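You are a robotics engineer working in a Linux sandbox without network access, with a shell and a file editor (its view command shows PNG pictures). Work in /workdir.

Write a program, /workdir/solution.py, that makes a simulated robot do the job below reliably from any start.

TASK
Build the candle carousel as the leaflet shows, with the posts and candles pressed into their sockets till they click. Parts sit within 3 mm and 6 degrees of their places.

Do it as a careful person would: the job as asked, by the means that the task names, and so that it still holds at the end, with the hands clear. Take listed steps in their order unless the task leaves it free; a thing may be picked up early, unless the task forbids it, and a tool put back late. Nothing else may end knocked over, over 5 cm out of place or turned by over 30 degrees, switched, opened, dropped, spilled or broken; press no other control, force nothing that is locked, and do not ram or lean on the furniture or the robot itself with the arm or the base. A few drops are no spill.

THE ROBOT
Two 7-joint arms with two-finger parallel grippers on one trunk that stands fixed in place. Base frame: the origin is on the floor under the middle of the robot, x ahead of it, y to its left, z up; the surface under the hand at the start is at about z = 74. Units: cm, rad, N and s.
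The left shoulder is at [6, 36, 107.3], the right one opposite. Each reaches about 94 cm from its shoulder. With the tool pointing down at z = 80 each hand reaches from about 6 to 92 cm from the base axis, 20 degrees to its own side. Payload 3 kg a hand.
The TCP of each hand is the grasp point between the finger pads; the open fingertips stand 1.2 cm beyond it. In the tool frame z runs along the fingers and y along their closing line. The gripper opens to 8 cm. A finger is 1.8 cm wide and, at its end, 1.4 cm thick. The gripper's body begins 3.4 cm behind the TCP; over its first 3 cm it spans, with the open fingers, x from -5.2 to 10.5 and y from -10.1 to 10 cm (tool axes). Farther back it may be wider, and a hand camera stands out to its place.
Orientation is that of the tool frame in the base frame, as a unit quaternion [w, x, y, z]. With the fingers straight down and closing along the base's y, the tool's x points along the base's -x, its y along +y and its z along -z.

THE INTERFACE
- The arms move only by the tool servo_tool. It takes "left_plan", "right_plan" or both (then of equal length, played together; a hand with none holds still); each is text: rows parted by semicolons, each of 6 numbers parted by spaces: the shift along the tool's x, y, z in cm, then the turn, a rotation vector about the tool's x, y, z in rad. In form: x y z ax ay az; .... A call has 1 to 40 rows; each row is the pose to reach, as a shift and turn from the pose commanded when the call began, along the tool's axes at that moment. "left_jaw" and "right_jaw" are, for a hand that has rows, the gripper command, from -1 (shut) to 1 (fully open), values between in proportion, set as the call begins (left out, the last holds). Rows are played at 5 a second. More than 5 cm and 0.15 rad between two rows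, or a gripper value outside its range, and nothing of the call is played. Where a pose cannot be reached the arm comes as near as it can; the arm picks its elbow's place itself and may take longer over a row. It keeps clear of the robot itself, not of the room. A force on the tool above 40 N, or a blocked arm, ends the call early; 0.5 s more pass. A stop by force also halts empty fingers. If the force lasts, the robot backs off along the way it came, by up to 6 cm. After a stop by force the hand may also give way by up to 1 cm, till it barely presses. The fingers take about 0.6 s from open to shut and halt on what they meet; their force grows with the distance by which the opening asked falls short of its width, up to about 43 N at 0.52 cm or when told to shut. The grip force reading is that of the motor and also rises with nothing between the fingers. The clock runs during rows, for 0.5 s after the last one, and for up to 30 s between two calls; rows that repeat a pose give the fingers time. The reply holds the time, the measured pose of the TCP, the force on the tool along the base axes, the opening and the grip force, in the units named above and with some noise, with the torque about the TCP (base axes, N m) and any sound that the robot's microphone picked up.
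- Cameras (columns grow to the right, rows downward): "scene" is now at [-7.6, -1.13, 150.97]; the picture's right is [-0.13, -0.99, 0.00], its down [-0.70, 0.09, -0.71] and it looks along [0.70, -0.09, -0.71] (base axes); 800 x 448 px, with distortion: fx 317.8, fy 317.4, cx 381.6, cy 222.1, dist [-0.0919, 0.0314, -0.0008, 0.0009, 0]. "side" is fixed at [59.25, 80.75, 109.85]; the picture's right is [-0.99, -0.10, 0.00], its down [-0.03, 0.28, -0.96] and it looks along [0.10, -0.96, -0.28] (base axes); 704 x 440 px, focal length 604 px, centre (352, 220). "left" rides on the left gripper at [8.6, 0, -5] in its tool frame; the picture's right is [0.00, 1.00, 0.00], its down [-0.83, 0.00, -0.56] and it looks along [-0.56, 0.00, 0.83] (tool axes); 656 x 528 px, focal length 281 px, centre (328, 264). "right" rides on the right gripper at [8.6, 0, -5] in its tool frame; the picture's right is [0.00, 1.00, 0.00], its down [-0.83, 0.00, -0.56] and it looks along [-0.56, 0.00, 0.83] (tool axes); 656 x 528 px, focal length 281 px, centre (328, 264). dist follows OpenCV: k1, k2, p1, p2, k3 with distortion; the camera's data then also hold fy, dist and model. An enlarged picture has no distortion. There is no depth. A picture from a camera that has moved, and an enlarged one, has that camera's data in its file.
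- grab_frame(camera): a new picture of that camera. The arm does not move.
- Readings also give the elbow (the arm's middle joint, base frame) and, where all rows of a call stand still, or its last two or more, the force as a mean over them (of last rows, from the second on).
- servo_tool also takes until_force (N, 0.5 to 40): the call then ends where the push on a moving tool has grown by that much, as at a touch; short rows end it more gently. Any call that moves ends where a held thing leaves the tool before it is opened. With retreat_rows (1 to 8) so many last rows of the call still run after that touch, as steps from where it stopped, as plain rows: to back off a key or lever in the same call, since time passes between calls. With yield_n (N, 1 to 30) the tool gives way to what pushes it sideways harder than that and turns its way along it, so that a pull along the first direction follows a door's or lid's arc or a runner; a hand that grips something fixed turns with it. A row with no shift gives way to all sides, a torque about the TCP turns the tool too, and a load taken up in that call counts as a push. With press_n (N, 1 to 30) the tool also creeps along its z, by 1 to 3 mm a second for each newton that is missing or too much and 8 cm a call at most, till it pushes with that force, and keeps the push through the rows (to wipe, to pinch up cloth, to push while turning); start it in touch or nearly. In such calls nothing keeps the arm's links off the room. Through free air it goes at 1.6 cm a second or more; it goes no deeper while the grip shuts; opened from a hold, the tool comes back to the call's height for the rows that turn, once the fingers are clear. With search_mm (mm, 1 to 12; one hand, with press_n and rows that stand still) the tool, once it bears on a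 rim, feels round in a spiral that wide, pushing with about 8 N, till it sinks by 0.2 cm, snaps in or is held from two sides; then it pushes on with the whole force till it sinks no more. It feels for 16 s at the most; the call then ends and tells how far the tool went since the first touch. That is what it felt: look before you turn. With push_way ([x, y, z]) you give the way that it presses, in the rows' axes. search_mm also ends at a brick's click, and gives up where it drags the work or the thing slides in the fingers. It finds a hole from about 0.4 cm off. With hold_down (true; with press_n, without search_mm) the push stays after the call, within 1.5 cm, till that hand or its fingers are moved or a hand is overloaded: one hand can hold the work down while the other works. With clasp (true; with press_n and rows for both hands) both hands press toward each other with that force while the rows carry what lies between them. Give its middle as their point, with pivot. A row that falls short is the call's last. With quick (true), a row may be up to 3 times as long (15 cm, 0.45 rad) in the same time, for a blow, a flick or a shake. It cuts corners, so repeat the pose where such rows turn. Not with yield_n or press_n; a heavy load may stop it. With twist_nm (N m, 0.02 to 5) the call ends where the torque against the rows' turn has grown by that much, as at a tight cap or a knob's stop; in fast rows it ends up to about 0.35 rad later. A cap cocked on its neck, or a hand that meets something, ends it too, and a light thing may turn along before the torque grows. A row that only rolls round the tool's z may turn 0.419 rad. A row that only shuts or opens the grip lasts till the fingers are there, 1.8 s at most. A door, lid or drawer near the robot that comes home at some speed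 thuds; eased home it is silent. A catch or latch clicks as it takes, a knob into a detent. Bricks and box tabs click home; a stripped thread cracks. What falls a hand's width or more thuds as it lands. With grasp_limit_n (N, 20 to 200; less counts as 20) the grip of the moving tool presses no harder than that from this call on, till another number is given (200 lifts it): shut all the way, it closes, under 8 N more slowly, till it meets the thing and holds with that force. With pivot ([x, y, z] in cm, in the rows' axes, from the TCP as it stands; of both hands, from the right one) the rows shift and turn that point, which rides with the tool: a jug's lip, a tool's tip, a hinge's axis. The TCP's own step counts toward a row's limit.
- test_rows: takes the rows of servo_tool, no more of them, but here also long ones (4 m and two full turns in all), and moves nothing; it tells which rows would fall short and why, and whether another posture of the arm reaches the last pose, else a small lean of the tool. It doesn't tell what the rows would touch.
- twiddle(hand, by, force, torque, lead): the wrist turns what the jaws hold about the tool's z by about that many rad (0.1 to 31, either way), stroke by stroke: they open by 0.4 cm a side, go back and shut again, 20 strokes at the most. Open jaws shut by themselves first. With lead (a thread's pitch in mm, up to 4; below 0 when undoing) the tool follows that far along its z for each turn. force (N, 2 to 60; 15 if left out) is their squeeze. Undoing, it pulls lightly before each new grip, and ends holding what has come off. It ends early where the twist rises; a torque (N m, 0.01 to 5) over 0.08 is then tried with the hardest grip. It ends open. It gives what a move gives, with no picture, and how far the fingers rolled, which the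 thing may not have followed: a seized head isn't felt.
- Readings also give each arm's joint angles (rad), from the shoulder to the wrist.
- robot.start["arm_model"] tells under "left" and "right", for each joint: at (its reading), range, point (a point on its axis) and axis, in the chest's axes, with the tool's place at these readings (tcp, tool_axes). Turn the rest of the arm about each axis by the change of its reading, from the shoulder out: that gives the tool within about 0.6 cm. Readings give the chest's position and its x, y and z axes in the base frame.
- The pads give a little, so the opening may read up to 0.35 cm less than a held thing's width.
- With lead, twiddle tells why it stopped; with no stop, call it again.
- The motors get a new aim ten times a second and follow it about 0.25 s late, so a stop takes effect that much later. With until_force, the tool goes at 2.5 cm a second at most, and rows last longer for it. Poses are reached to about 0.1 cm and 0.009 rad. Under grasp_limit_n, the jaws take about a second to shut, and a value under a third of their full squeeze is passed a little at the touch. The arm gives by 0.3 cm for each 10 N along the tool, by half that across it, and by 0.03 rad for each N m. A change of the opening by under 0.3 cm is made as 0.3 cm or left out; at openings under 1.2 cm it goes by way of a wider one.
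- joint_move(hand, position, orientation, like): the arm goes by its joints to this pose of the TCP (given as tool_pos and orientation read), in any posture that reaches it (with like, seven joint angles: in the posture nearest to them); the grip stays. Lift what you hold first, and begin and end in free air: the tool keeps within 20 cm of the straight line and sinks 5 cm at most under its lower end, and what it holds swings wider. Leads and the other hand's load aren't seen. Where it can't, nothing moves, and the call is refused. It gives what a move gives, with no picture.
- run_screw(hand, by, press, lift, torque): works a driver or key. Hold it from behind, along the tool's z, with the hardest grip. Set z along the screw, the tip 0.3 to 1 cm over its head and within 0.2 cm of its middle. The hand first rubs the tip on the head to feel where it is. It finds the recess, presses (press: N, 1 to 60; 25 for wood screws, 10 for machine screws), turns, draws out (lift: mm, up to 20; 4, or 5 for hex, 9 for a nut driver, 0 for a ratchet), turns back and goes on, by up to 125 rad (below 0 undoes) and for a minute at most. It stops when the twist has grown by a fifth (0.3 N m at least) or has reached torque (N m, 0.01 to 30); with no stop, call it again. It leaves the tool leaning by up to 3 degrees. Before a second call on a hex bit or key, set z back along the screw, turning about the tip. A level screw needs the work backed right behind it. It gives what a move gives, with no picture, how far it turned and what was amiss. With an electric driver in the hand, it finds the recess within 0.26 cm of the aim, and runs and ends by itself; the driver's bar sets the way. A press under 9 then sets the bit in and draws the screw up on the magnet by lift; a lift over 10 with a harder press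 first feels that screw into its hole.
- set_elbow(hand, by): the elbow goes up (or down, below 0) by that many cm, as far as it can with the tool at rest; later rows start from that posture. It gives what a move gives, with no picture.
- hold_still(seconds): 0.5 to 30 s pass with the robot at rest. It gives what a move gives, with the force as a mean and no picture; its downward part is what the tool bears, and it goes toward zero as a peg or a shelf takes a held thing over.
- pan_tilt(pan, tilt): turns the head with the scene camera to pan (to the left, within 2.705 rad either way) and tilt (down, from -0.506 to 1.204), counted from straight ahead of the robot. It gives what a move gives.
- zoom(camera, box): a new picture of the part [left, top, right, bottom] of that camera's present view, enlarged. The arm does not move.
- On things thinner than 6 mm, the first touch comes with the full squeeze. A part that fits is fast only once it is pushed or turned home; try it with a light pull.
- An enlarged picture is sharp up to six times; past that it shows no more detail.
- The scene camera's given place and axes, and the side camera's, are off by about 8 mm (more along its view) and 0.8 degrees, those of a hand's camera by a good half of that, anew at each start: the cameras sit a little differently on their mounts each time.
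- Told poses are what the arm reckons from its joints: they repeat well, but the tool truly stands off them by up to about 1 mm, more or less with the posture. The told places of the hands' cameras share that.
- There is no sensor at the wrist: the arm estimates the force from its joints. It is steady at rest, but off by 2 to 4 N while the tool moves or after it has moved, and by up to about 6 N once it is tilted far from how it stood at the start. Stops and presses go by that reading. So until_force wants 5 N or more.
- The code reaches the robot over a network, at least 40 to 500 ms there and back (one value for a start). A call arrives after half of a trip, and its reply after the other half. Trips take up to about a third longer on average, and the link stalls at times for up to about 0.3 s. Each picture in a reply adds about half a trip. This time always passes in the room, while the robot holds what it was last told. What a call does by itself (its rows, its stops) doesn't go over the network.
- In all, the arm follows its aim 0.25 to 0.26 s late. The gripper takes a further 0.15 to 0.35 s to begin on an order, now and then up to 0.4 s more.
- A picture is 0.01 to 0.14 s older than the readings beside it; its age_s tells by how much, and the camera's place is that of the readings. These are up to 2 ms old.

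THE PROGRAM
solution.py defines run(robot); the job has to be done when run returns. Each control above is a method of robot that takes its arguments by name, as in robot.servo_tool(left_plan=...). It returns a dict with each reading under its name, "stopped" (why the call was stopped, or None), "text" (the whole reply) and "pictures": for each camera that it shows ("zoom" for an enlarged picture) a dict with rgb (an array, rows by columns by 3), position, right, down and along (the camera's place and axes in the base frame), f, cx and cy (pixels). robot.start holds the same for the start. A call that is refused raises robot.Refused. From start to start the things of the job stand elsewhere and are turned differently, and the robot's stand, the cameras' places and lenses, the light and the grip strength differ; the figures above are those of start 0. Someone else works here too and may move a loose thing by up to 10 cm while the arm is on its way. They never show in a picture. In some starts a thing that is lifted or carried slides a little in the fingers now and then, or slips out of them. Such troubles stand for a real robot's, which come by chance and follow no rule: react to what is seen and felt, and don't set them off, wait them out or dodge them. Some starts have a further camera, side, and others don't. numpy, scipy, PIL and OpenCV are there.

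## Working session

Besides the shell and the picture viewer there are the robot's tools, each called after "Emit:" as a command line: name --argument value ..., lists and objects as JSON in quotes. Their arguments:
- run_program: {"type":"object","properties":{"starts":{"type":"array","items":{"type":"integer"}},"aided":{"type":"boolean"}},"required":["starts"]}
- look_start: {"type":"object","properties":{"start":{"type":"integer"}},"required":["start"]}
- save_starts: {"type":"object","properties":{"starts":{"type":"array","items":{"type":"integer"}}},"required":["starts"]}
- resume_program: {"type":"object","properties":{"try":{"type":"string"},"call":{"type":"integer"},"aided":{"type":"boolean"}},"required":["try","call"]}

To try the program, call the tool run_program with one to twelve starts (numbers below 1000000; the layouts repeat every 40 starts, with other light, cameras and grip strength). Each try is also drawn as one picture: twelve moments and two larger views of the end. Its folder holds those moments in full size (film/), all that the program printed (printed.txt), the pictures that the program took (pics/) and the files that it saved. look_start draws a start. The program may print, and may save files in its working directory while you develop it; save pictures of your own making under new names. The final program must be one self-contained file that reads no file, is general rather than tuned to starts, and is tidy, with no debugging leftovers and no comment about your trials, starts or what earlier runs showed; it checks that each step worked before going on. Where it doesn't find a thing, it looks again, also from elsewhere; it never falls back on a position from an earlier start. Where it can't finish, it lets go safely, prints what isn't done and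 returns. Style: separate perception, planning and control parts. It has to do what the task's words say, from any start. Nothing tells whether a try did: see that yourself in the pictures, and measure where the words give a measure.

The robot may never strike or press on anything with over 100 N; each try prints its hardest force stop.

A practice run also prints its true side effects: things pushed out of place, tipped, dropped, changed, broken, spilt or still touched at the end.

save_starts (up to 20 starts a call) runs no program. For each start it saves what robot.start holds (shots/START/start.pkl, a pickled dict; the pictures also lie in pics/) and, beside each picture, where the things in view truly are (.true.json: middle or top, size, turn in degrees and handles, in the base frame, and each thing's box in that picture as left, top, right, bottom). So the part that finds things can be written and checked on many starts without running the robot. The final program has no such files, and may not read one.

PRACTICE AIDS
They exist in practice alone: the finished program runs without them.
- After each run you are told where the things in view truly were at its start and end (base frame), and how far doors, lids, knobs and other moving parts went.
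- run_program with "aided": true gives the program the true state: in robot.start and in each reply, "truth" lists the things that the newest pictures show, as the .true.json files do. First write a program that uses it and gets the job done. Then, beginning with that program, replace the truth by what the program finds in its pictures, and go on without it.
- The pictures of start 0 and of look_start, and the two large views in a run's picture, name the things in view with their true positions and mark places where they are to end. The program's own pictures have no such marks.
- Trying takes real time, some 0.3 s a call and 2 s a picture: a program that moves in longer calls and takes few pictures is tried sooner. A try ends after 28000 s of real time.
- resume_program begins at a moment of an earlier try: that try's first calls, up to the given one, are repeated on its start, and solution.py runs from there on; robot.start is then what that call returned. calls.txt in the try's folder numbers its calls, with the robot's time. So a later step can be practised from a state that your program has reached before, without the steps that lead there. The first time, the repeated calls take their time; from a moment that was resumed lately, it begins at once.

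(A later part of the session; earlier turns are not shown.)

```bash
cd /workdir/dev/src; cat j_job.py
```

```text
# ======================================================================================
# The job
# ======================================================================================

# Where the left hand looks from: position, heading and tilt. The right hand mirrors it.
SURVEY = [((64, 20, 108), 0, 0), ((67, 4, 100), -10, 22), ((62, 12, 102), -20, -22),
          ((67, 16, 102), 70, 0), ((68, 10, 102), -90, 0), ((59, 8, 102), -160, 0)]
LOOKOUTS = [((63, 18, 106), -12, 0), ((68, 19, 106), -75, 0), ((64, 30, 104), 30, 0),
            ((72, 19, 106), -130, 0)]
REST = ((60, 46, 104), 0, 0)
PATIENCE = 8            # how many setbacks in a row the job puts up with
MOST_STEPS = 150
SEEN = 0.55             # the share of its outline by which a thing counts as seen


def station(hand, position, heading, tilt):
    x, y, z = position
    return pose((x, hand.sign * y, z), tool_axes(hand.sign * heading * DEG, tilt * DEG))


class Job:
    def __init__(self, robot):
        link = Link(robot)
        self.hands = left, right = Hand(link, "left"), Hand(link, "right")
        left.other, right.other = right, left
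        self.world = World()
        self.planner = Planner(self.world, self.hands)
        self.overviews = []
        self.seats = []         # where the part in the fingers may go
        self.doubted = []       # parts that are not where the world has them
        self.setbacks = 0       # since a part was last put in its place
        self.wary = False       # whether things may have changed unseen

    # ---- getting about

    def space(self, hand):
        other = hand.other
        carried = self.world.family(hand.load) if hand.load else []
        return Space(hand.chain, self.world.things(*carried),
                     Space.balls(other.chain, other.tool, other.joints))

    def route(self, hand, goal, gap, margin=1.5):
        load = apply(inv(hand.hold), hand.load.shape.cloud) if hand.load else None
        return plan_route(self.space(hand), hand.tool, hand.joints, goal, max(gap or 0, hand.gap),
                          load, margin)

    def travel(self, hand, goal, gap=None, make_way=True):
        """Takes the tool to a pose through free air, and sets the fingers on the way."""
        legs = self.route(hand, goal, gap)
        if legs is None and make_way:
            self.rest(hand.other)
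            legs = self.route(hand, goal, gap)
        if legs is None:
            legs = self.route(hand, goal, gap, margin=0.7)
        if legs is None:
            self.rest(hand)
            legs = self.route(hand, goal, gap, margin=0.7)
        if legs is None:
            raise Trouble(f"there is no free way for the {hand.side} arm")
        hand.follow(legs, gap)

    def rest(self, hand):
        """Takes a hand aside, where it is in nothing's way."""
        goal = station(hand, *REST)
        if Leg(hand.tool, goal).length > 1:
            hand.follow(self.route(hand, goal, None) or self.route(hand, goal, None, 0.7) or [])

    def rest_both(self):
        """Takes both hands aside; either of them may have to wait for the other."""
        for hand in 2 * self.hands:
            self.rest(hand)

    def watch(self, hand, keys, worker_at):
        """Brings a hand's camera to where it sees the key points when the other hand works there
        with its tool at this pose; tells whether it found such a place."""
        worker, space = hand.other, self.space(hand)
        joints = worker.chain.reach(worker_at, worker.joints)
        if joints is not None:
            balls = Space.balls(worker.chain, worker_at, joints)
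            space.other_arm = np.vstack([space.other_arm, balls])
        blockers = [*self.world.things(worker.load), Thing(hand_shape(2.0), worker_at)]
        for tool in viewpoints(hand, space, keys.mean(0), keys, blockers,
                               (worker_at @ worker.mount)[:3, 3], self.planner.blur):
            if math.dist(tool[:3, 3], hand.tool[:3, 3]) < 4 and hand.gap > OPEN - 0.5:
                return True
            legs = self.route(hand, tool, OPEN)
            if legs:
                hand.follow(legs, OPEN)
                return True
        return False

    def back_off(self):
        """Gets the hands away from whatever they were doing."""
        for hand in sorted(self.hands, key=lambda hand: bool(hand.load)):
            if hand.load and hand.load.kind is BASE:
                hand.release()
            if min(self.space(hand).hand_room(hand.tool, hand.gap) - 1,
                   over_table(hand.tool, hand.gap)) < 2.5 or hand.load:
                way = -hand.tool[:3, 2] if tilt_of(hand.tool) > 35 * DEG and not hand.load else EZ
                hand.shift(5 * way, 15, row=1.0)
        for hand in self.hands:
            if hand.load:
                self.rest(hand)

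    # ---- looking

    def survey(self):
        """Finds the kit, and from the same pictures how each camera sits on its hand."""
        def go(hand, goal):
            roll = (hand.chain.reach(goal, hand.joints) - hand.joints)[Chain.ROLL]
            hand.glide(Leg(hand.tool, goal, abs(roll) > math.pi), OPEN)

        for hand in self.hands:
            go(hand, station(hand, *REST))
        views_by_hand, aside = [], 3 * self.setbacks * np.array([0, 1, 0.5]) % 7
        for hand in self.hands:
            views = []
            for position, heading, tilt in SURVEY:
                go(hand, station(hand, position + aside, heading, tilt))
                if not views:
                    hand.white = table_colour(hand.picture())
                views.append(hand.picture())
            views_by_hand.append(views)
            go(hand, station(hand, *REST))
        world, fixes, missing = read_table(views_by_hand)
        if missing:
            raise Trouble("not found: " + ", ".join(missing))
        self.world = self.planner.world = world
        for hand, fix in zip(self.hands, fixes):
            hand.fix = hand.fix @ fix
        self.overviews = [views[0] for views in views_by_hand]

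    def take_stock(self):
        """Gets the hands clear, checks the loose parts, and looks for those that have gone."""
        world = self.world
        self.back_off()
        eyes = [hand for hand in self.hands if not hand.load]
        for number, lookout in enumerate(LOOKOUTS):
            for hand in sorted(eyes, key=lambda hand: hand.sign * hand.tool[1, 3]):
                self.travel(hand, station(hand, *lookout), OPEN)
            views = [hand.picture() for hand in eyes]
            if number == 0:
                self.overviews = views
                self.doubted += [part for part in world.parts if part.stands_free
                                 and part not in self.doubted
                                 and world.fit_loose(views, part) < SEEN]
            sought = [part for part in self.doubted if len(eyes) == 2 or part.kind is BASE]
            for part in list(sought):
                if self.search(eyes, views, part):
                    sought.remove(part)
                    self.doubted.remove(part)
            if not sought:
                self.wary = False
                return
        raise Trouble("not found: " + ", ".join(part.kind.name for part in sought))

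    def search(self, eyes, views, part):
        """Looks closely at the likeliest places of a part; tells whether it is at one of them."""
        world, before = self.world, part.at
        for at in [before] * bool(part.host) + likely_places(world, views, part):
            world.move(part, at)
            close = [eye.picture(part.cloud, 3.0) for eye in eyes]
            fit = world.fit_loose if part.kind is BASE else world.fit_anywhere
            if fit(close, part) > SEEN + 0.1:
                world.lodge(part)
                return True
        world.move(part, before)
        return False

    def refresh(self, hand, part):
        """Measures a part anew with the hand that is about to take it; tells how far it was off."""
        world, before = self.world, part.middle
        view = hand.picture(part.cloud, 1.5)
        if part.stands_free:
            found = world.fit_loose([view], part)
        else:
            if part.kind is SPINDLE and lean_of(part.at) < 10 * DEG:
                find_holes([view], part)
            frame = pose(part.point(*part.kind.grips[0].point))
            freedom = world.freedom(part, (0.2, 0.2, 0.06, 0.02, 0.02, 0.05), frame)
            found = world.fit([view], [part], [freedom])[0]
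        if found < SEEN:
            raise Lost(part, "is not where it was")
        return math.dist(before, part.middle)

    def measure_hold(self, hand, eyes, fit):
        """Measures how the part sits in a hand; tells how far it has spun about its own z."""
        part, before = hand.load, Thing(hand.load.shape, hand.load.at)
        if fit([eye.picture(part.cloud, 2.5) for eye in eyes], part) < SEEN:
            part.at = before.at
            raise Trouble(f"the {part.kind.name} is not seen well in the fingers")
        hand.hold = inv(part.at) @ hand.tool
        if cKDTree(before.cloud).query(part.cloud)[0].max() > 0.8:
            raise Askew(f"the {part.kind.name} has shifted in the fingers")
        return yaw_of(inv(before.at) @ part.at)

    def check_base(self, hand, seat):
        """Makes sure that the carousel still stands where it stood."""
        base = self.world.of_kind(BASE)[0]
        view = hand.picture(np.vstack([base.cloud, seat.at[:3, 3]]), 1.5)
        if self.world.fit_loose([view], base) < SEEN:
            raise Lost(base, "is not where it was")

    def check_seated(self, hand, part):
        """Makes sure that a part that was let go of sits in its seat."""
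        seat, kind, world = part.seat, part.kind, self.world
        views = [eye.picture(part.cloud, 1.5) for eye in (hand, hand.other)]
        fits = []
        for at in (seat.nearest(part.at) @ kind.droop, part.at):
            world.move(part, at)
            play = world.freedom(part, (0.15, 0.15, 0.3, 0.03, 0.03, 0.08))
            fits.append((world.fit_at_seat(views, part, play, seat), part.at))
            if fits[-1][0] > 0.8:
                break
        found, at = max(fits, key=lambda fit: fit[0])
        world.move(part, at)
        if found < SEEN or not seat.holds(part.at) or part.clicked != kind.clicks:
            part.seat = None
            raise Lost(part, "does not sit right")

    # ---- handling

    def take_hold(self, picking):
        hand, part = picking.hand, picking.part
        self.travel(hand, shifted(picking.tool, 6 * EZ), picking.grip.opening)
        if self.refresh(hand, part) > 1.0:
            raise Trouble(f"the {part.kind.name} has been moved")
        hand.glide(Leg(hand.tool, shifted(picking.tool, 5 * EZ)))
        if hand.feel(picking.tool, 8) > 0.3 or not hand.grasp(picking.grip):
            raise Lost(part, "could not be taken")
        hand.carry(part, picking.grip, picking.hold)

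    def pick(self, picking, seats):
        """Grasps a part that is bound for one of the seats, and lifts it clear of its host."""
        hand, part, self.seats = picking.hand, picking.part, seats
        self.take_hold(picking)
        lift, way, start = 1.3, EZ, hand.aim
        if part.host and lean_of(part.at) < 15 * DEG:
            lift += max(0, part.host.cloud[:, 2].max() - part.cloud[:, 2].min())
            way = part.at[:3, 2]
        host, part.host, part.clicked = part.host, None, False
        if hand.shift(lift * way, 15) > 0.5:
            hand.feel(start, 7)
            part.host, part.clicked = host, part.kind.clicks
            self.withdraw(hand)
            raise Lost(part, "does not come free")

    def withdraw(self, hand):
        hand.release()
        hand.glide(Leg(hand.tool, shifted(hand.tool, 6 * EZ)))
        hand.raise_elbow()

    def set_down(self, hand, tool):
        """Puts the part in the fingers on the table, which it touches at this pose of the tool."""
        part = hand.load
        self.travel(hand, shifted(tool, 3 * EZ))
        hand.shift(-4.5 * EZ, 7, row=0.25)
        self.withdraw(hand)
        self.world.move(part, shifted(part.at, (TABLE - part.cloud[:, 2].min()) * EZ))
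        self.world.lodge(part)
        self.refresh(hand, part)

    def lay_down(self, hand):
        """Gets rid of the part in the fingers, however it is held."""
        part, tool = hand.load, station(hand, *REST)
        if tilt_of(hand.hold) < 50 * DEG:
            tool[:3, :3] = rot(-yaw_of(hand.hold @ inv(tool)) * EZ) @ hand.hold[:3, :3]
        load = apply(inv(hand.hold), part.shape.cloud)
        tool = shifted(tool, -over_table(tool, hand.gap, load) * EZ)
        offset = tool[:3, 3] - apply(tool, load).mean(0)
        for seat in free_spots(self.world, part, [], self.overviews):
            tool[:2, 3] = (apply(seat.at, part.shape.middle) + offset)[:2]
            if stance_cost(self.planner.space(hand, part), hand.joints, tool, OPEN / 2, 6) < 9:
                return self.set_down(hand, tool)
        raise Trouble(f"there is no room to put the {part.kind.name} down")

    def hand_over(self, giver, taking):
        """Passes the part in the giver's fingers to the other hand."""
        taker, part, grip = giver.other, giver.load, taking.grip
        self.travel(giver, taking.meeting @ giver.hold)
        self.travel(taker, drawn_back(taking.tool, PARTING), grip.opening, make_way=False)
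        for fit, distance in ((self.world.fit_anywhere, 5), (self.world.fit_closely, 2.5)):
            spin = self.measure_hold(giver, (taker, giver), fit)
            if not part.kind.flats:
                taking.hold = flat(0, 0, 0, -spin) @ taking.hold
            taker.feel(drawn_back(taking.tool, distance), 8, row=1.0)
        if taker.feel(taking.tool, 8) > 0.3 or not taker.grasp(grip):
            taker.feel(drawn_back(taker.aim, PARTING), 15, row=1.0)
            raise Trouble(f"the {part.kind.name} could not be taken over")
        giver.release()
        taker.carry(part, grip, taking.hold)
        giver.feel(drawn_back(giver.aim, PARTING), 15, row=1.0)
        self.rest(giver)

    # ---- building

    def bring_base(self):
        """Slides the base to where both arms reach all of its sockets. If a part is in the way,
        picks up that one instead."""
        world = self.world
        base = world.of_kind(BASE)[0]
        site, in_the_way = plan_site(world, base)
        if in_the_way:
            part = in_the_way[0]
            return self.fetch([part], free_spots(world, part, sweep(base, site), self.overviews))
        picking = plan_slide(self.hands, world, base, site)
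        if not picking:
            raise Trouble("neither hand reaches the base")
        hand = picking.hand
        self.take_hold(picking)
        hand.play(Leg(hand.tool, site @ picking.hold).poses(0.8, 0.05))
        self.withdraw(hand)
        self.refresh(hand, base)

    def fetch(self, parts, seats):
        """Picks up the first of these parts that can be brought to one of the seats."""
        for part in parts:
            picking = self.planner.picking(part, seats) or self.planner.rescue(part, seats)
            if picking:
                if picking.placing:
                    self.attend(picking.hand, picking.placing)
                return self.pick(picking, seats)
        raise Trouble(f"neither hand can take the {parts[0].kind.name} to its place")

    def attend(self, hand, placing):
        """Brings the other hand to where it sees this one put a part into its seat."""
        seat = placing.seat
        if not seat.guides:
            return
        rise = (seat.kind.entry + HOVER) * EZ
        task = key_points(seat.kind, shifted(placing.goal, rise)), shifted(placing.tool, rise)
        if not self.watch(hand.other, *task):
            self.rest_both()
            if not self.watch(hand.other, *task):
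                raise Trouble(f"the {hand.other.side} hand finds no place to look from")

    def forward(self, hand):
        """Takes the part in the fingers one step on: into its seat if it is held in a way that
        allows it, else into the other hand, else back onto the table."""
        part, planner, gap = hand.load, self.planner, hand.grip.opening
        placing = planner.placing(hand, part, hand.hold, gap, self.seats)
        if placing and placing.seat.guides:
            self.deliver(hand, placing)
        elif placing:
            self.set_down(hand, placing.tool)
        elif taking := planner.handover(hand, part, hand.hold, gap, self.seats):
            self.hand_over(hand, taking)
        else:
            self.lay_down(hand)

    def deliver(self, hand, placing):
        """Puts the part in the fingers into a seat."""
        part, seat, watcher = hand.load, placing.seat, hand.other
        self.attend(hand, placing)
        self.check_base(watcher, seat)
        lookout = watcher.tool
        self.travel(hand, shifted(seat.nearest(placing.goal) @ hand.hold,
                                  (part.kind.entry + HOVER + 2) * EZ))
        if Leg(lookout, watcher.tool).length > 1:
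            self.attend(hand, placing)
        held = functools.partial(self.world.fit_held, tool=hand.tool)
        self.measure_hold(hand, (hand, watcher), held)
        self.line_up(hand, seat)
        self.insert(hand, seat)
        part.host, part.seat = seat.host, seat
        self.withdraw(hand)
        self.check_seated(hand, part)
        self.setbacks = self.planner.whim = 0

    def line_up(self, hand, seat):
        """Brings the part in the fingers right over its seat, by the pictures of both hands."""
        part, kind, close = hand.load, hand.load.kind, False
        for _ in range(5):
            goal = seat.nearest(part.at) @ flat(0, 0, kind.entry + HOVER)
            if hand.feel(goal @ hand.hold, 7) > 0.3:
                hand.shift(0.7 * EZ, 15)
            elif close:
                return
            target = key_points(kind, part.at).mean(0)
            views = [eye.picture(target, kind.window) for eye in (hand, hand.other)]
            in_fingers = Freedom((0.3, 0.06, 0.3, 0.012, 0.05, 0.02), (part, hand.tool))
            if self.world.fit_at_seat(views, part, in_fingers, seat) < SEEN:
                raise Trouble(f"the {kind.name} or its place is not seen")
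            hand.hold = inv(part.at) @ hand.tool
            side, height, lean, turn = seat.error(part.at)
            close = side < 0.2 and abs(height - kind.entry - HOVER) < 0.35 and math.hypot(lean, turn) < 0.03
        raise Trouble(f"the {kind.name} does not come over its place")

    def insert(self, hand, seat):
        """Lowers the part into its seat and, where it has to click, presses it home."""
        part, kind, down = hand.load, hand.load.kind, -seat.at[:3, 2]

        def lower_to(height, row):
            """Tells whether the part got down to about this height above its seat."""
            for stuck in (False, True):
                if stuck:
                    hand.wiggle(down)
                hand.shift((seat.error(part.at)[1] - height + 0.5) * down, 7, row)
                if seat.error(part.at)[1] < height + kind.proud:
                    return True
            return False

        marks = [(kind.entry - 1.2, 0.15), (2.6, 0.5)] if kind is SPINDLE else []
        if not all(lower_to(*mark) for mark in (*marks, (0, 0.15))):
            hand.shift(-(kind.entry + HOVER - seat.error(part.at)[1]) * down, 15)
            raise Trouble(f"the {kind.name} does not go in")
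        part.clicked = kind.clicks and any(hand.press(down, force) for force in (26, 34))

    def advance(self):
        """Does the next thing that is to be done; tells whether there was one."""
        world = self.world
        holder = next((hand for hand in self.hands if hand.load), None)
        if not world.parts:
            self.survey()
        elif self.wary or self.doubted and not holder:
            self.take_stock()
        elif holder:
            self.forward(holder)
        elif not well_placed(world.of_kind(BASE)[0]) and not any(p.clicked for p in world.parts):
            self.bring_base()
        elif world.open_stages():
            seats = world.open_stages()[0]
            self.fetch(world.spares(seats[0].kind), seats)
        else:
            return False
        return True

    def build(self):
        """Works through the leaflet; after any trouble it looks again before it goes on."""
        for _ in range(MOST_STEPS):
            try:
                if self.setbacks > PATIENCE or not self.advance():
                    break
            except Trouble as trouble:
                print(trouble)
                self.wary = not isinstance(trouble, Askew)
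                if isinstance(trouble, Lost) and trouble.part not in self.doubted:
                    self.doubted.append(trouble.part)
                self.planner.whim = 0.7 * max(0, self.setbacks - 1)
                self.setbacks += 1
        self.rest_both()


def run(robot):
    Job(robot).build()
```

Emit:
run_program --starts '[11,10]' --aided true

```text
start 11: the program ran to its end; ended at 846 s after 472 calls; force stops 0; side effects: none; picture: runs/015_start11/film.png
truly, at the start (base frame, cm): carousel base middle [76.6, -7.8, 75.8], turned -79.0 degrees; carousel turntable middle [65.9, 13.4, 75.5], turned -87.0 degrees; wooden fir tree middle [79.1, 25.9, 77.1], turned 83.0 degrees; wooden fir tree middle [76.0, 11.6, 77.1], turned 90.0 degrees; carousel crossbar middle [57.0, -10.0, 74.6], turned -89.0 degrees; fan spindle middle [89.1, 12.4, 84.3], turned -90.0 degrees; fan vane middle [64.0, -38.1, 77.7], turned -90.0 degrees; fan vane middle [68.4, -28.9, 77.7], turned 90.0 degrees; fan vane middle [72.8, -38.1, 77.7], turned -90.0 degrees; fan vane middle [77.2, -28.9, 77.7], turned 90.0 degrees; fan vane middle [81.6, -38.1, 77.7], turned -90.0 degrees; fan vane middle [86.0, -28.9, 77.7], turned 90.0 degrees; carousel post middle [89.0, 24.7, 82.4], turned 90.0 degrees; carousel post middle [89.0, 19.3, 82.4], turned 90.0 degrees; small taper candle middle [70.2, 32.0, 78.3], turned 90.0 degrees; small taper candle middle [75.7, 32.0, 78.3], turned 90.0 degrees
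truly, at the end (base frame, cm): carousel base middle [65.3, -5.4, 75.8], turned -36.0 degrees; carousel turntable middle [65.3, -5.4, 78.0], turned -36.0 degrees; wooden fir tree middle [67.4, -2.5, 80.3], turned -23.0 degrees; wooden fir tree middle [63.1, -8.4, 80.3], turned 14.0 degrees; carousel crossbar middle [65.4, -5.4, 90.1], turned 144.0 degrees; fan spindle middle [65.4, -5.4, 87.4], turned -98.0 degrees; fan vane middle [64.6, -12.1, 95.0], turned -98.0 degrees; fan vane middle [59.2, -7.9, 95.0], turned -158.0 degrees; fan vane middle [60.1, -1.2, 95.0], turned 142.0 degrees; fan vane middle [70.9, -9.6, 94.9], turned -38.0 degrees; fan vane middle [66.5, 1.4, 94.9], turned 82.0 degrees; fan vane middle [71.8, -2.8, 94.9], turned 22.0 degrees; carousel post middle [71.4, -9.9, 83.6], turned 54.0 degrees; carousel post middle [59.1, -1.0, 83.6], turned 84.0 degrees; small taper candle middle [65.5, 3.4, 79.5], turned 24.0 degrees; small taper candle middle [56.9, -8.4, 79.5], turned 99.0 degrees
472 calls 472 real 474 cpu 116

start 10: the program ran to its end; ended at 1010 s after 522 calls; force stops 0; side effects: none; picture: runs/015_start10/film.png
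truly, at the start (base frame, cm): carousel base middle [77.9, -9.8, 75.8], turned -83.0 degrees; carousel turntable middle [65.0, 20.8, 75.5], turned -75.0 degrees; wooden fir tree middle [81.1, 21.8, 77.1], turned 59.0 degrees; wooden fir tree middle [71.5, 8.7, 77.1], turned 59.0 degrees; carousel crossbar middle [61.0, 1.2, 74.6], turned -98.0 degrees; fan spindle middle [89.1, 12.4, 84.3], turned -90.0 degrees; fan vane middle [64.0, -38.1, 77.7], turned -90.0 degrees; fan vane middle [68.4, -28.8, 77.7], turned 90.0 degrees; fan vane middle [72.8, -38.1, 77.7], turned -90.0 degrees; fan vane middle [77.2, -28.8, 77.7], turned 90.0 degrees; fan vane middle [81.6, -38.1, 77.7], turned -90.0 degrees; fan vane middle [86.0, -28.8, 77.7], turned 90.0 degrees; carousel post middle [89.0, 24.7, 82.4], turned 90.0 degrees; carousel post middle [89.0, 19.3, 82.4], turned 90.0 degrees; small taper candle middle [70.2, 32.0, 78.3], turned 90.0 degrees; small taper candle middle [75.7, 32.0, 78.3], turned 90.0 degrees
truly, at the end (base frame, cm): carousel base middle [65.1, -5.1, 75.8], turned -35.0 degrees; carousel turntable middle [65.1, -5.1, 78.0], turned -33.0 degrees; wooden fir tree middle [67.1, -2.0, 80.3], turned -15.0 degrees; wooden fir tree middle [63.1, -8.2, 80.3], turned 25.0 degrees; carousel crossbar middle [65.2, -5.0, 90.1], turned 145.0 degrees; fan spindle middle [65.2, -5.0, 87.4], turned -96.0 degrees; fan vane middle [59.1, -7.8, 95.1], turned -156.0 degrees; fan vane middle [59.8, -1.0, 95.0], turned 144.0 degrees; fan vane middle [70.9, -9.1, 94.8], turned -36.0 degrees; fan vane middle [66.1, 1.8, 94.9], turned 84.0 degrees; fan vane middle [71.6, -2.3, 94.8], turned 24.0 degrees; fan vane middle [86.2, -28.9, 77.8], turned 88.0 degrees;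 carousel post middle [71.3, -9.4, 83.6], turned 85.0 degrees; carousel post middle [58.9, -0.7, 83.6], turned 100.0 degrees; small taper candle middle [65.2, 3.8, 79.5], turned 40.0 degrees; small taper candle middle [56.8, -8.2, 79.5], turned 100.0 degrees
34 the crossbar could not be taken
352 the vane could not be taken
366 the vane could not be taken
487 neither hand can take the vane to its place
492 neither hand can take the vane to its place
496 neither hand can take the vane to its place
500 neither hand can take the vane to its place
504 neither hand can take the vane to its place
508 neither hand can take the vane to its place
512 neither hand can take the vane to its place
516 neither hand can take the vane to its place
520 neither hand can take the vane to its place
522 calls 522 real 546 cpu 140
```

```bash
cd /workdir; cat dev/lg.sh; dev/lg.sh 015_start10 '^34 |^33 |^32 |^31 |^30 ' 2 2 | cut -c1-330; echo; grep -n -B14 -A3 'vane could not' runs/015_start10/log.txt | cut -c1-330
```

```text
#!/bin/bash
# lg.sh run pattern before after : the log round a pattern
grep -m${5:-1} -B${3:-10} -A${4:-2} -- "$2" /workdir/runs/$1/log.txt | sed 's/the force on the tool changed by as much.*/…/; s/moves \[/mv[/; s/array(//g' | cut -c1-${W:-210}

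599-   FIT check_seated [('spindle', 0.94, [65.13, -5.09, 87.5], 85.0, 1.0), ('crossbar', 0.9, [65.15, -5.08, 90.16], -34.7, 0.1)] moves [array([ 0.1 ,  0.05,  0.12,  0.31, -0.78, -0.35]), array([ 0.02,  0.02, -0.  ,  0.  ,  0.  , -0.  ]), array([ 0.01, -0.  , -0.01, -0.05, -0.03, -0.03])]
600-      TRUE spindle [65.1, -5.2, 87.4] -95.0 1 [77.8, 97.1]
601-      TRUE crossbar [65.1, -5.2, 90.1] 145.0 0 [89.5, 90.7]
602-   SEATED spindle [ 0.11  0.12  0.01 -0.01] False
603-345 t=672.7 servo left watch<attend<fetch n=8 {'left_jaw': 1.0} p=[59.0, 16.16, 108.62] F=[-0.2, -1.3, -1.6] gap=8.0 q=[ 0.  -0.1  0.2  2.2  0.5  0.9 -1.3]
604-346 t=679.4 servo right travel<take_hold<pick n=27 {'right_jaw': -0.38} p=[82.87, -29.78, 88.24] F=[0.1, 0.3, 0.6] gap=2.52 q=[ 0.   1.1 -0.   0.8  0.3  1.4  0.8]
605-347 t=682.4 servo right travel<take_hold<pick n=11 {'right_jaw': -0.38} p=[86.08, -31.46, 84.75] F=[-0.2, -0.3, 1.1] gap=2.52 q=[-0.   1.1  0.   0.9  0.5  1.1  1.3]
606-348 t=None zoom right refresh<take_hold<pick
607-   FIT refresh [('vane', 0.92, [86.13, -28.73, 77.62], 90.1, 3.8)] moves [array([-0.07,  0.08,  0.01, -0.29, -0.03, -0.07])]
608-      TRUE vane [86.0, -28.8, 77.7] 90.0 4 [75.8, 79.5]
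609-349 t=683.9 servo right take_hold<pick<fetch n=1  p=[86.12, -31.35, 83.8] F=[0.4, -1.5, 1.0] gap=2.52 q=[-0.   1.1  0.   0.9  0.5  1.1  1.3]
610-350 t=686.7 servo right feel<take_hold<pick n=10 {'until_force': 8} p=[86.09, -31.41, 78.74] F=[1.1, -0.4, 0.9] gap=2.52 q=[-0.   1.3  0.   0.8  0.5  1.1  1.3]
611-351 t=688.7 servo right set_gap<grasp<take_hold n=4 {'right_jaw': -1.0} p=[86.1, -31.41, 78.77] F=[0.7, -0.2, 1.3] gap=1.16 q=[-0.   1.3  0.   0.8  0.5  1.1  1.3]
612-352 t=690.6 servo right set_gap<grasp<take_hold n=4 {'right_jaw': -0.38} p=[86.09, -31.41, 78.76] F=[1.0, -0.4, 0.8] gap=2.44 q=[-0.   1.3  0.   0.8  0.5  1.1  1.3]
613:## the vane could not be taken
614-353 t=693.4 servo right feel<back_off<take_stock n=5 {'until_force': 15} p=[86.12, -31.41, 83.71] F=[0.7, -0.7, -0.1] gap=2.44 q=[-0.   1.1  0.   0.9  0.5  1.1  1.3]
615-354 t=696.8 servo left travel<take_stock n=13 {'left_jaw': 1.0} p=[63.0, 17.99, 106.0] F=[-1.4, 1.2, -1.6] gap=8.0 q=[ 0.1  0.2  0.2  1.9 -0.   1.1  0.1]
616-355 t=701.7 servo right travel<take_stock n=20 {'right_jaw': 1.0} p=[63.11, -17.86, 106.03] F=[0.3, -1.0, -1.3] gap=7.95 q=[ 0.2  0.2  0.1  1.9 -0.   1.1  0.1]
--
626-      TRUE vane [86.0, -28.8, 77.7] 90.0 4 [75.8, 79.5]
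627-   FIT fit_closely [('vane', 0.8, [86.4, -28.96, 78.01], -72.5, 176.1)] moves [array([ 0.06, -0.16, -0.04, -0.07, -0.56, -0.05])]
628-      TRUE vane [86.0, -28.8, 77.7] 90.0 4 [75.8, 79.5]
629-   FIT fit_closely [('vane', 0.8, [86.42, -29.0, 77.98], -72.3, 176.0)] moves [array([ 0.03, -0.04, -0.03, -0.05, -0.02, -0.05])]
630-      TRUE vane [86.0, -28.8, 77.7] 90.0 4 [75.8, 79.5]
631-360 t=713.0 servo left watch<attend<fetch n=13 {'left_jaw': 1.0} p=[59.12, 16.23, 108.56] F=[-1.1, -0.8, -1.7] gap=8.0 q=[ 0.  -0.   0.2  2.2  0.5  0.9 -1.3]
632-361 t=718.3 servo right travel<take_hold<pick n=20 {'right_jaw': -0.38} p=[86.46, -31.56, 84.72] F=[0.4, -0.6, 0.8] gap=2.44 q=[-0.   1.1  0.   0.9  0.5  1.1  1.3]
633-362 t=None zoom right refresh<take_hold<pick
634-   FIT refresh [('vane', 0.93, [86.14, -28.75, 77.59], 90.2, 3.5)] moves [array([-0.24,  0.22,  0.09,  0.34,  0.57,  0.2 ])]
635-      TRUE vane [86.0, -28.8, 77.7] 90.0 4 [75.8, 79.5]
636-363 t=719.7 servo right take_hold<pick<fetch n=1  p=[86.11, -31.38, 83.82] F=[0.1, -0.8, 0.7] gap=2.44 q=[-0.   1.2  0.   0.9  0.5  1.1  1.3]
637-364 t=722.7 servo right feel<take_hold<pick n=11 {'until_force': 8} p=[86.12, -31.38, 78.75] F=[1.3, -0.2, 1.9] gap=2.44 q=[-0.   1.3  0.   0.8  0.5  1.1  1.3]
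638-365 t=724.6 servo right set_gap<grasp<take_hold n=4 {'right_jaw': -1.0} p=[86.11, -31.37, 78.74] F=[0.2, -0.2, 1.7] gap=1.16 q=[-0.   1.3  0.   0.8  0.5  1.1  1.3]
639-366 t=726.6 servo right set_gap<grasp<take_hold n=4 {'right_jaw': -0.38} p=[86.2, -31.38, 78.74] F=[1.0, -0.4, 1.7] gap=2.46 q=[-0.   1.3  0.   0.8  0.5  1.1  1.3]
640:## the vane could not be taken
641-367 t=729.4 servo right feel<back_off<take_stock n=5 {'until_force': 15} p=[86.19, -31.38, 83.82] F=[1.1, -0.8, 0.5] gap=2.46 q=[-0.   1.2  0.   0.9  0.5  1.1  1.3]
642-368 t=732.8 servo left travel<take_stock n=13 {'left_jaw': 1.0} p=[63.06, 18.01, 105.95] F=[-1.7, -1.1, -0.3] gap=8.0 q=[ 0.1  0.2  0.2  1.9 -0.1  1.1  0.1]
643-369 t=737.6 servo right travel<take_stock n=20 {'right_jaw': 1.0} p=[63.0, -18.11, 106.07] F=[0.0, -1.0, -0.1] gap=8.0 q=[ 0.2  0.2  0.1  1.9 -0.   1.1  0.1]
```

```bash
cd /workdir; W=260 dev/lg.sh 015_start10 'crossbar could not' 9 30 | grep -v TRUE; echo; grep -h 'grasp' runs/015_start1[01]/log.txt | sed 's/set_gap<grasp<take_hold n=4//' | cut -c1-170
```

```text
29 t=None grab_ right survey
30 t=68.3 servo right go<survey n=30 {'right_jaw': 1.0} p=[60.08, -46.04, 104.02] F=[0.7, 0.5, -0.7] gap=8.0 q=[-0.3  0.   0.2  2.1 -0.   1.  -0.2]
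31 t=98.6 servo left travel<take_hold<pick n=19 {'left_jaw': -0.07} p=[61.07, 1.25, 81.42] F=[-1.5, 1.3, -1.5] gap=3.68 q=[ 0.1  0.7  0.5  1.8 -0.5  0.7 -0.9]
32 t=None zoom left refresh<take_hold<pick
   FIT refresh [('crossbar', 0.97, [61.04, 1.28, 74.6], 82.3, 0.0)] mv[[-0.07,  0.03,  0.03,  0.  , -0.  , -0.01])]
33 t=100.0 servo left take_hold<pick<fetch n=1  p=[61.01, 1.28, 80.43] F=[-0.1, 0.7, -0.9] gap=3.68 q=[ 0.1  0.8  0.4  1.8 -0.5  0.7 -0.9]
34 t=102.9 servo left feel<take_hold<pick n=10 {'until_force': 8} p=[61.07, 1.21, 76.46] F=[-0.3, 0.6, -0.8] gap=3.68 q=[ 0.2  0.8  0.4  1.8 -0.5  0.7 -0.8]
      TEXT ["stopped in row 10 (left hand): …
## the crossbar could not be taken
35 t=105.7 servo left feel<back_off<take_stock n=5 {'until_force': 15} p=[61.02, 1.25, 81.4] F=[0.6, 1.3, -0.4] gap=3.68 q=[ 0.1  0.7  0.5  1.8 -0.5  0.7 -0.9]
36 t=109.7 servo left travel<take_stock n=16 {'left_jaw': 1.0} p=[63.06, 18.03, 105.99] F=[-1.1, -1.0, -2.2] gap=7.97 q=[ 0.   0.2  0.3  1.9 -0.1  1.1  0.1]
37 t=112.5 servo right travel<take_stock n=10 {'right_jaw': 1.0} p=[62.99, -18.0, 106.01] F=[0.9, 0.1, 0.0] gap=8.0 q=[-0.   0.2  0.4  1.9 -0.1  1.1  0.1]
38 t=None grab_ left take_stock
39 t=None grab_ right take_stock
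   FIT take_stock [('base', 0.88, [78.05, -9.71, 75.82], 97.5, 0.0)] mv[[-0.  , -0.01, -0.  ,  0.  ,  0.  ,  0.05])]
   FIT take_stock [('turntable', 0.79, [65.04, 20.87, 75.46], 104.6, 0.0)] mv[[-0.02, -0.02,  0.01,  0.  , -0.  , -0.26])]
   FIT take_stock [('turntable', 0.79, [65.03, 20.87, 75.47], 104.6, 0.0)] mv[[-0.  , -0.  ,  0.01,  0.  , -0.  , -0.01])]
   FIT take_stock [('turntable', 0.79, [65.03, 20.87, 75.47], 104.6, 0.0)] mv[[-0., -0.,  0.,  0., -0., -0.])]
   FIT take_stock [('tree', 0.84, [71.49, 8.83, 77.05], 0.0, 0.0)] mv[[-0.06,  0.03, -0.01,  0.  , -0.  ,  0.  ])]
   FIT take_stock [('tree', 0.88, [81.13, 22.03, 77.07], -3.4, 0.0)] mv[[-0.01,  0.  , -0.  , -0.  , -0.  , -0.  ])]
40 t=None zoom left search<take_stock
41 t=None zoom right search<take_stock
   FIT fit_closely [('crossbar', 0.51, [56.87, -8.69, 75.86], -94.7, 118.6)] mv[[-0.19, -0.3 ,  0.26, -8.05, -2.06, -0.85])]
   FIT fit_closely [('crossbar', 0.52, [56.86, -8.78, 75.82], -94.2, 118.5)] mv[[-0.01, -0.1 , -0.04,  0.21, -0.06,  0.1 ])]
   FIT fit_closely [('crossbar', 0.48, [57.04, -8.57, 75.24], -92.9, 49.3)] mv[[-0.02, -0.18, -0.36, -0.1 , 17.3 ,  2.8 ])]
   FIT fit_closely [('crossbar', 0.47, [57.02, -8.57, 75.33], -93.4, 49.7)] mv[[-0.02, -0.  ,  0.09, -0.92,  0.58, -0.06])]
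42 t=None zoom left search<take_stock
43 t=None zoom right search<take_stock
   FIT fit_closely [('crossbar', 0.64, [57.21, -7.4, 74.84], 83.5, 57.3)] mv[[ 0.09,  0.  , -0.96,  7.19, -0.  ,  1.03])]

48 t=131.6 servo right  {'right_jaw': -1.0} p=[57.32, -7.32, 75.47] F=[1.1, -0.3, 0.4] gap=2.17 q=[ 0.1  0.7  0.4  2.  -0.5  0.5 -0.6]
62 t=158.3 servo right  {'right_jaw': -1.0} p=[78.99, -17.31, 77.52] F=[0.3, 0.4, 1.3] gap=2.32 q=[ 0.1  1.1  0.2  1.2 -0.2  0.9 -0.3]
72 t=180.4 servo left  {'left_jaw': -1.0} p=[65.08, 20.88, 76.63] F=[0.0, 1.9, -1.5] gap=2.09 q=[-0.1  0.7  0.3  1.9 -0.4  0.6 -1.1]
97 t=218.3 servo left  {'left_jaw': -1.0} p=[71.52, 8.82, 78.19] F=[-1.1, -0.3, -1.2] gap=2.35 q=[ 0.2  0.9  0.3  1.5 -0.3  0.8 -0.7]
122 t=265.8 servo left  {'left_jaw': -1.0} p=[81.07, 21.92, 78.23] F=[0.5, 0.2, 2.3] gap=2.38 q=[ 0.1  1.1  0.1  1.1 -0.1  0.9 -0.3]
146 t=303.5 servo left  {'left_jaw': -1.0} p=[88.93, 24.85, 87.3] F=[-1.7, -1.0, 0.3] gap=1.3 q=[-0.1  1.1  0.3  1.1  0.   0.7 -0.8]
173 t=350.1 servo left  {'left_jaw': -1.0} p=[88.97, 19.44, 87.28] F=[-1.4, 0.4, 0.2] gap=1.33 q=[-0.1  1.2  0.5  1.   0.   0.8 -1.1]
200 t=396.0 servo left  {'left_jaw': -1.0} p=[70.15, 32.13, 79.78] F=[-1.6, 1.4, -2.3] gap=1.13 q=[-0.1  0.7  0.1  2.  -0.   0.4 -0.5]
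223 t=435.0 servo left  {'left_jaw': -1.0} p=[75.71, 32.09, 79.8] F=[-1.4, -1.3, -0.3] gap=1.13 q=[ 0.1  0.8 -0.   1.7  0.   0.4  0.1]
250 t=495.6 servo left  {'left_jaw': -1.0} p=[81.23, 32.11, 79.8] F=[-0.8, -0.2, -0.7] gap=1.13 q=[ 0.   0.9  0.   1.5 -0.1  0.6  0.1]
275 t=542.8 servo left  {'left_jaw': -1.0} p=[86.77, 32.15, 79.77] F=[-1.3, -2.1, -1.7] gap=1.13 q=[-0.1  1.1  0.2  1.  -0.1  0.8 -0.5]
302 t=594.0 servo right  {'right_jaw': -1.0} p=[70.04, -49.92, 75.47] F=[-0.2, -0.8, 0.3] gap=2.17 q=[-0.2  0.8  0.   1.7 -0.   0.6 -0.2]
323 t=635.0 servo left  {'left_jaw': -1.0} p=[89.21, 12.4, 93.39] F=[-1.5, -0.8, -2.1] gap=1.33 q=[ 0.2  1.   0.1  1.   0.1  0.7 -0.3]
351 t=688.7 servo right  {'right_jaw': -1.0} p=[86.1, -31.41, 78.77] F=[0.7, -0.2, 1.3] gap=1.16 q=[-0.   1.3  0.   0.8  0.5  1.1  1.3]
352 t=690.6 servo right  {'right_jaw': -0.38} p=[86.09, -31.41, 78.76] F=[1.0, -0.4, 0.8] gap=2.44 q=[-0.   1.3  0.   0.8  0.5  1.1  1.3]
365 t=724.6 servo right  {'right_jaw': -1.0} p=[86.11, -31.37, 78.74] F=[0.2, -0.2, 1.7] gap=1.16 q=[-0.   1.3  0.   0.8  0.5  1.1  1.3]
366 t=726.6 servo right  {'right_jaw': -0.38} p=[86.2, -31.38, 78.74] F=[1.0, -0.4, 1.7] gap=2.46 q=[-0.   1.3  0.   0.8  0.5  1.1  1.3]
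378 t=758.5 servo right  {'right_jaw': -1.0} p=[81.71, -35.39, 78.82] F=[-1.4, -0.9, 1.0] gap=0.93 q=[ 0.1  1.1 -0.1  1.2  0.2  1.   1.4]
401 t=801.4 servo right  {'right_jaw': -1.0} p=[77.3, -31.42, 78.82] F=[-2.1, -0.7, -0.7] gap=0.93 q=[-0.1  0.9  0.2  1.5 -0.3  0.8 -1.3]
426 t=846.6 servo right  {'right_jaw': -1.0} p=[72.91, -35.39, 78.79] F=[-2.7, -1.5, 1.9] gap=0.93 q=[ 0.1  0.8 -0.1  1.7  0.2  0.7  1.4]
447 t=884.1 servo right  {'right_jaw': -1.0} p=[68.49, -31.44, 78.85] F=[-1.4, -0.5, 1.3] gap=0.93 q=[-0.   0.7  0.1  1.9 -0.3  0.6 -1.3]
471 t=935.4 servo right  {'right_jaw': -1.0} p=[64.12, -35.46, 78.81] F=[-1.6, -0.9, 0.5] gap=0.93 q=[ 0.   0.6 -0.   2.1  0.1  0.5  1.4]
35 t=96.1 servo right  {'right_jaw': -1.0} p=[57.07, -9.96, 75.42] F=[-0.6, 0.2, 0.2] gap=2.16 q=[ 0.1  0.7  0.4  2.1 -0.5  0.5 -0.8]
49 t=121.1 servo right  {'right_jaw': -1.0} p=[78.07, -15.09, 77.59] F=[-0.8, 0.4, -0.2] gap=2.31 q=[ 0.1  1.   0.2  1.2 -0.2  0.9 -0.3]
59 t=140.7 servo left  {'left_jaw': -1.0} p=[65.9, 13.48, 76.62] F=[1.0, 2.2, 0.4] gap=2.05 q=[ 0.1  0.8  0.3  1.8 -0.4  0.6 -0.4]
81 t=171.3 servo left  {'left_jaw': -1.0} p=[75.95, 11.73, 78.19] F=[-0.3, 1.5, -0.2] gap=2.37 q=[ 0.2  1.   0.2  1.3 -0.2  0.9 -0.1]
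106 t=216.9 servo left  {'left_jaw': -1.0} p=[78.99, 26.01, 78.15] F=[-1.1, 1.6, -0.4] gap=2.37 q=[ 0.   0.9  0.2  1.5 -0.2  0.6  0.2]
129 t=249.3 servo left  {'left_jaw': -1.0} p=[88.91, 19.49, 87.24] F=[0.2, 1.4, -0.4] gap=1.3 q=[-0.1  1.1  0.5  1.  -0.2  0.7 -0.6]
157 t=286.4 servo left  {'left_jaw': -1.0} p=[88.88, 24.82, 87.25] F=[-0.1, 0.6, 0.9] gap=1.33 q=[-0.1  1.   0.3  1.2 -0.2  0.6 -0.4]
184 t=336.4 servo left  {'left_jaw': -1.0} p=[70.14, 32.19, 79.77] F=[-0.1, 0.7, -1.0] gap=1.14 q=[-0.2  0.7  0.2  2.  -0.1  0.4 -0.4]
207 t=373.5 servo left  {'left_jaw': -1.0} p=[75.69, 32.16, 79.77] F=[0.4, 2.0, -0.3] gap=1.14 q=[-0.   0.8  0.1  1.7 -0.1  0.4  0.1]
234 t=426.9 servo left  {'left_jaw': -1.0} p=[81.13, 32.18, 79.83] F=[-2.1, 1.2, -1.1] gap=1.12 q=[-0.2  1.   0.3  1.4 -0.2  0.7 -0.7]
259 t=467.2 servo left  {'left_jaw': -1.0} p=[86.63, 32.09, 79.76] F=[0.4, 0.4, 0.3] gap=1.12 q=[-0.1  1.1  0.2  1.  -0.1  0.8 -0.5]
289 t=544.1 servo right  {'right_jaw': -1.0} p=[69.95, -53.93, 75.46] F=[0.7, 0.5, -1.1] gap=2.16 q=[-0.1  0.8 -0.2  1.7  0.2  0.6 -0.4]
310 t=581.0 servo left  {'left_jaw': -1.0} p=[89.13, 12.41, 93.41] F=[-0.8, -1.6, 0.0] gap=1.3 q=[ 0.2  1.   0.1  1.   0.   0.7 -0.3]
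334 t=620.6 servo right  {'right_jaw': -1.0} p=[86.06, -31.42, 78.81] F=[-2.1, 0.9, -1.0] gap=0.94 q=[ 0.   1.4  0.   0.6  0.1  1.2 -1.6]
358 t=656.4 servo right  {'right_jaw': -1.0} p=[81.68, -35.41, 78.84] F=[-1.2, 0.1, 0.4] gap=0.91 q=[ 0.2  1.1 -0.4  1.2  0.5  1.   1.3]
382 t=693.2 servo right  {'right_jaw': -1.0} p=[77.22, -31.4, 78.83] F=[-0.6, 0.8, -1.9] gap=0.91 q=[ 0.1  0.9 -0.1  1.5 -0.   0.8 -1.5]
403 t=726.0 servo right  {'right_jaw': -1.0} p=[72.81, -35.41, 78.84] F=[-0.7, 1.8, -2.3] gap=0.91 q=[ 0.3  0.8 -0.4  1.7  0.5  0.8  1.3]
431 t=780.4 servo right  {'right_jaw': -1.0} p=[68.43, -31.43, 78.78] F=[-1.7, 0.1, -1.6] gap=0.91 q=[ 0.2  0.7 -0.1  1.9 -0.   0.6 -1.5]
454 t=818.0 servo right  {'right_jaw': -1.0} p=[64.08, -35.5, 78.82] F=[-1.0, -0.3, -0.9] gap=0.94 q=[ 0.   0.6 -0.   2.1  0.2  0.5 -1.7]
```

```bash
cd /workdir; ls runs/015_start10 | head -20; ls runs/015_start10/pics | sed -n '1,3p;$p'; cat dev/off.py; cat dev/fake.py
```

```text
calls.txt
film
film.png
fit_032.jpg
fit_032.pkl
fit_039.jpg
fit_039.pkl
fit_041.jpg
fit_041.pkl
fit_043.jpg
fit_043.pkl
fit_045.jpg
fit_045.pkl
fit_056.jpg
fit_056.pkl
fit_059.jpg
fit_059.pkl
fit_066.jpg
fit_066.pkl
fit_069.jpg
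000_left.json
000_left.png
000_right.json
569_right.png
import sys,pickle,glob,time,json
for _f in ('a_geom','b_solids','c_parts','d_vision','e_world','f_kin','g_plan','h_control','j_job'): exec(compile(open(f'/workdir/dev/src/{_f}.py').read(),_f+'.py','exec'))
np.set_printoptions(suppress=True,precision=2,linewidth=200)
KINDS={k.name:k for k in(BASE,TURNTABLE,TREE,POST,CANDLE,CROSSBAR,SPINDLE,VANE)}
def draw(v,things,blockers=(),sc=1,label=''):
    im=cv2.resize(np.clip(v.rgb,0,255).astype(np.uint8)[...,::-1].copy(),None,fx=sc,fy=sc,interpolation=cv2.INTER_CUBIC if sc>=1 else cv2.INTER_AREA)
    for t in things:
        e,o=visible_edges(v,t,[*things,*blockers],most=3000)
        for (x,y),k in zip(v.project(e.point)[0],o): cv2.circle(im,(int(((x+.5)*sc-.5)*16),int(((y+.5)*sc-.5)*16)),12,(255,255,0) if k else (255,0,0),-1,cv2.LINE_AA,4)
    cv2.putText(im,label,(4,14),0,.5,(0,255,255),1)
    return im
def sheet(ims,out='/workdir/view/a.png',nc=3):
    h=max(i.shape[0] for i in ims); w=max(i.shape[1] for i in ims); nc=min(nc,len(ims))
    M=np.zeros((h*((len(ims)+nc-1)//nc),w*nc,3),np.uint8)
    for k,i in enumerate(ims): M[k//nc*h:k//nc*h+i.shape[0],k%nc*w:k%nc*w+i.shape[1]]=i
    cv2.imwrite(out,M)
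def loadfit(run,n):
    d=pickle.load(open(f'/workdir/runs/{run}/fit_{n:03d}.pkl','rb')); w=World(); al=[]
    for i,(name,at,host) in enumerate(d['world']):
        t=Thing(min(RACKS,key=lambda r:abs(r.shape.bounds[1,0]-(8.5 if at[0,3]>85 else 13 if at[1,3]<0 else 10.5))).shape,at) if name=='rack' else Part(KINDS[name],at); al.append(t); (w.racks if name=='rack' else w.parts).append(t)
    for t,(name,at,host) in zip(al,d['world']):
        if host is not None: t.host=al[host]
    V=[]
    for x in d['views']:
        v=View(x['picture'],white=x['white'],blockers=[Thing(hand_shape(round(g,1),camera=bool(i)),at) for i,(at,g) in enumerate(zip(x['hands'],x['gaps']))]); v.at=x['at']; V.append(v)
    return w,V,[al[i] for i in d['things']],d
def loadsurvey(run):
    out=[]
    if run.startswith('006'):
        d=pickle.load(open(f'/workdir/runs/{run}/survey.pkl','rb')); return [[View(p,white=table_colour(View(q[0]))) for p in q] for q in(d[:6],d[6:])]
    for side in('left','right'):
        fs=[f for f in sorted(glob.glob(f'/workdir/runs/{run}/pics/*_{side}.png')) if '/000_' not in f][:7]
        P=[dict(json.load(open(f[:-3]+'json')),rgb=cv2.imread(f)[...,::-1]) for f in fs]
        w=table_colour(View(P[0])); out.append([View(p,white=w) for p in P[1:]])
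    return out
"""Dry run of the planning with a kinematic stand-in for the robot; perception is skipped."""
exec(open('/workdir/dev/off.py').read())
class Fake:
    class Refused(Exception): pass
    def __init__(s,n):
        s.start=pickle.load(open(f'/workdir/shots/{n}/start.pkl','rb')); s.r=dict(s.start); s.n=0; s.rows=0
        chest=pose(s.start["chest position"],np.array(s.start["chest axes"]).T)
        s.ch={h:Chain(s.start['arm_model'][h],chest) for h in('left','right')}; s.q={h:np.array(s.start[h+'_joint angles']) for h in s.ch}
        s.T={h:s.ch[h].forward(s.q[h])[0] for h in s.ch}; s.upd(); s.start=dict(s.r); s.minslack=9; s.maxsw=0
    def upd(s):
        for h in s.ch:
            x,y,z,w=Rotation.from_matrix(s.T[h][:3,:3]).as_quat(); s.r[h+'_tool_pos']=s.T[h][:3,3].copy(); s.r[h+'_orientation']=[w,x,y,z]; s.r[h+'_joint angles']=s.q[h].copy()
    def servo_tool(s,**a):
        s.n+=1
        for h in s.ch:
            if h+'_plan' in a:
                T0=s.T[h]; prev=T0
                for row in a[h+'_plan'].split(';'):
                    v=np.array(row.split(),float); T=T0@pose(v[:3],rot(v[3:])); s.rows+=1
                    assert math.dist(T[:3,3],prev[:3,3])<5 and np.linalg.norm(rotvec(T@inv(prev)))<.15; prev=T
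                    q=s.ch[h].follow(T,s.q[h]); sl=s.ch[h].slack(q); s.minslack=min(s.minslack,sl)
                    if sl<0: print('   !! limit',h,T[:3,3],q); break
                    s.q[h]=q; s.T[h]=T; s.maxsw=max(s.maxsw,abs(q[2]))
                if h+'_jaw' in a: s.r[h+'_finger_gap']=(a[h+'_jaw']+1)*4 or s.width
        s.upd(); return dict(s.r,stopped=None,text='click')
    def set_elbow(s,hand,by):
        q=s.q[hand].copy()
        for i in range(30):
            q[2]*=.85; q=s.ch[hand].follow(s.T[hand],q)
        s.q[hand]=q; s.upd(); return dict(s.r,stopped=None,text='')
    width=0
def truthworld(n):
    T=[]
    for f in glob.glob(f'/workdir/shots/{n}/pics/*.true.json'):
        for t in json.load(open(f))['things']:
            if not any(x['name']==t['name'] and x['centre']==t['centre'] for x in T): T.append(t)
    w=World()
    for k in(BASE,TURNTABLE,CROSSBAR,TREE):
        w.parts+=[Part(k,flat(*t['centre'][:2],TABLE,t['yaw']*DEG)) for t in T if k.name in t['name']]
    for r,at in zip(RACKS,(flat(89,18.5,74,math.pi/2),flat(75,-33.5,74),flat(78.5,32,74))):
        b=Thing(r.shape,at); w.racks.append(b); w.parts+=[Part(k,at@s,b) for k,s in r.slots]
    return w
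class Bare:
    def project(s,p): return p,None
    def like(s,p,c,b): return (p[:,0]>53.8)*1.
hd=lambda T:round(yaw_of(T@inv(pose(rotation=tool_axes(0))))/DEG)
class Dry(Job):
    def survey(s):
        s.world=s.planner.world=truthworld(s.n); s.overviews=[Bare()]; s.world.stages=leaflet(s.world)
        for h in s.hands: h.glide(Leg(h.tool,station(h,*REST)),OPEN)
    def refresh(s,hand,part): return 0
    def take_stock(s): raise RuntimeError('trouble')
    def check_base(s,*a): pass
    def measure_hold(s,*a): return 0
    def line_up(s,hand,seat): hand.feel(seat.nearest(hand.load.at)@flat(0,0,seat.kind.entry+HOVER)@hand.hold,7)
    def insert(s,hand,seat): hand.shift(-seat.error(hand.load.at)[1]*EZ,7); hand.load.clicked=seat.kind.clicks
    def check_seated(s,*a): pass
    def take_hold(s,t):
        s.hands[0].link.robot.width=t.grip.width-.1
        if VERB: print(' ',t.part.kind.name,t.hand.side,'cost %.2f'%t.cost,'pick',t.tool[:3,3],hd(t.tool),'tilt',round(tilt_of(t.tool)/DEG),'roll',round(t.roll/DEG),*(('place',t.placing.tool[:3,3],hd(t.placing.tool)) if t.placing else ()),'%.1fs'%(time.time()-s.t0))
        s.worst=max(s.worst,(round(float(t.cost),2),t.part.kind.name)); Job.take_hold(s,t)
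    def hand_over(s,g,t):
        s.hands[0].link.robot.width=t.grip.width-.1
        if VERB: print('    handover cost %.2f'%t.cost,'giver',(t.meeting@g.hold)[:3,3],(t.meeting@g.hold)[:3,2],'taker',(t.meeting@t.hold)[:3,2],'pitch',round(tilt_of(t.hold)/DEG),'%.1fs'%(time.time()-s.t0))
        Job.hand_over(s,g,t)
    t0=time.time()
if __name__=='__main__':
    import traceback
    VERB=len(sys.argv)==2
    for n in map(int,sys.argv[1:]):
        r=Fake(n); j=Dry(r); j.n=n; j.worst=(0,''); t0=time.time()
        try: j.build()
        except RuntimeError: pass
        print(n,'calls',r.n,'rows',r.rows,'minslack %.2f'%r.minslack,'swivel %.2f'%r.maxsw,'worst',j.worst,'site',j.world.parts[0].at[:2,3],'%.0fs'%(time.time()-t0))
```

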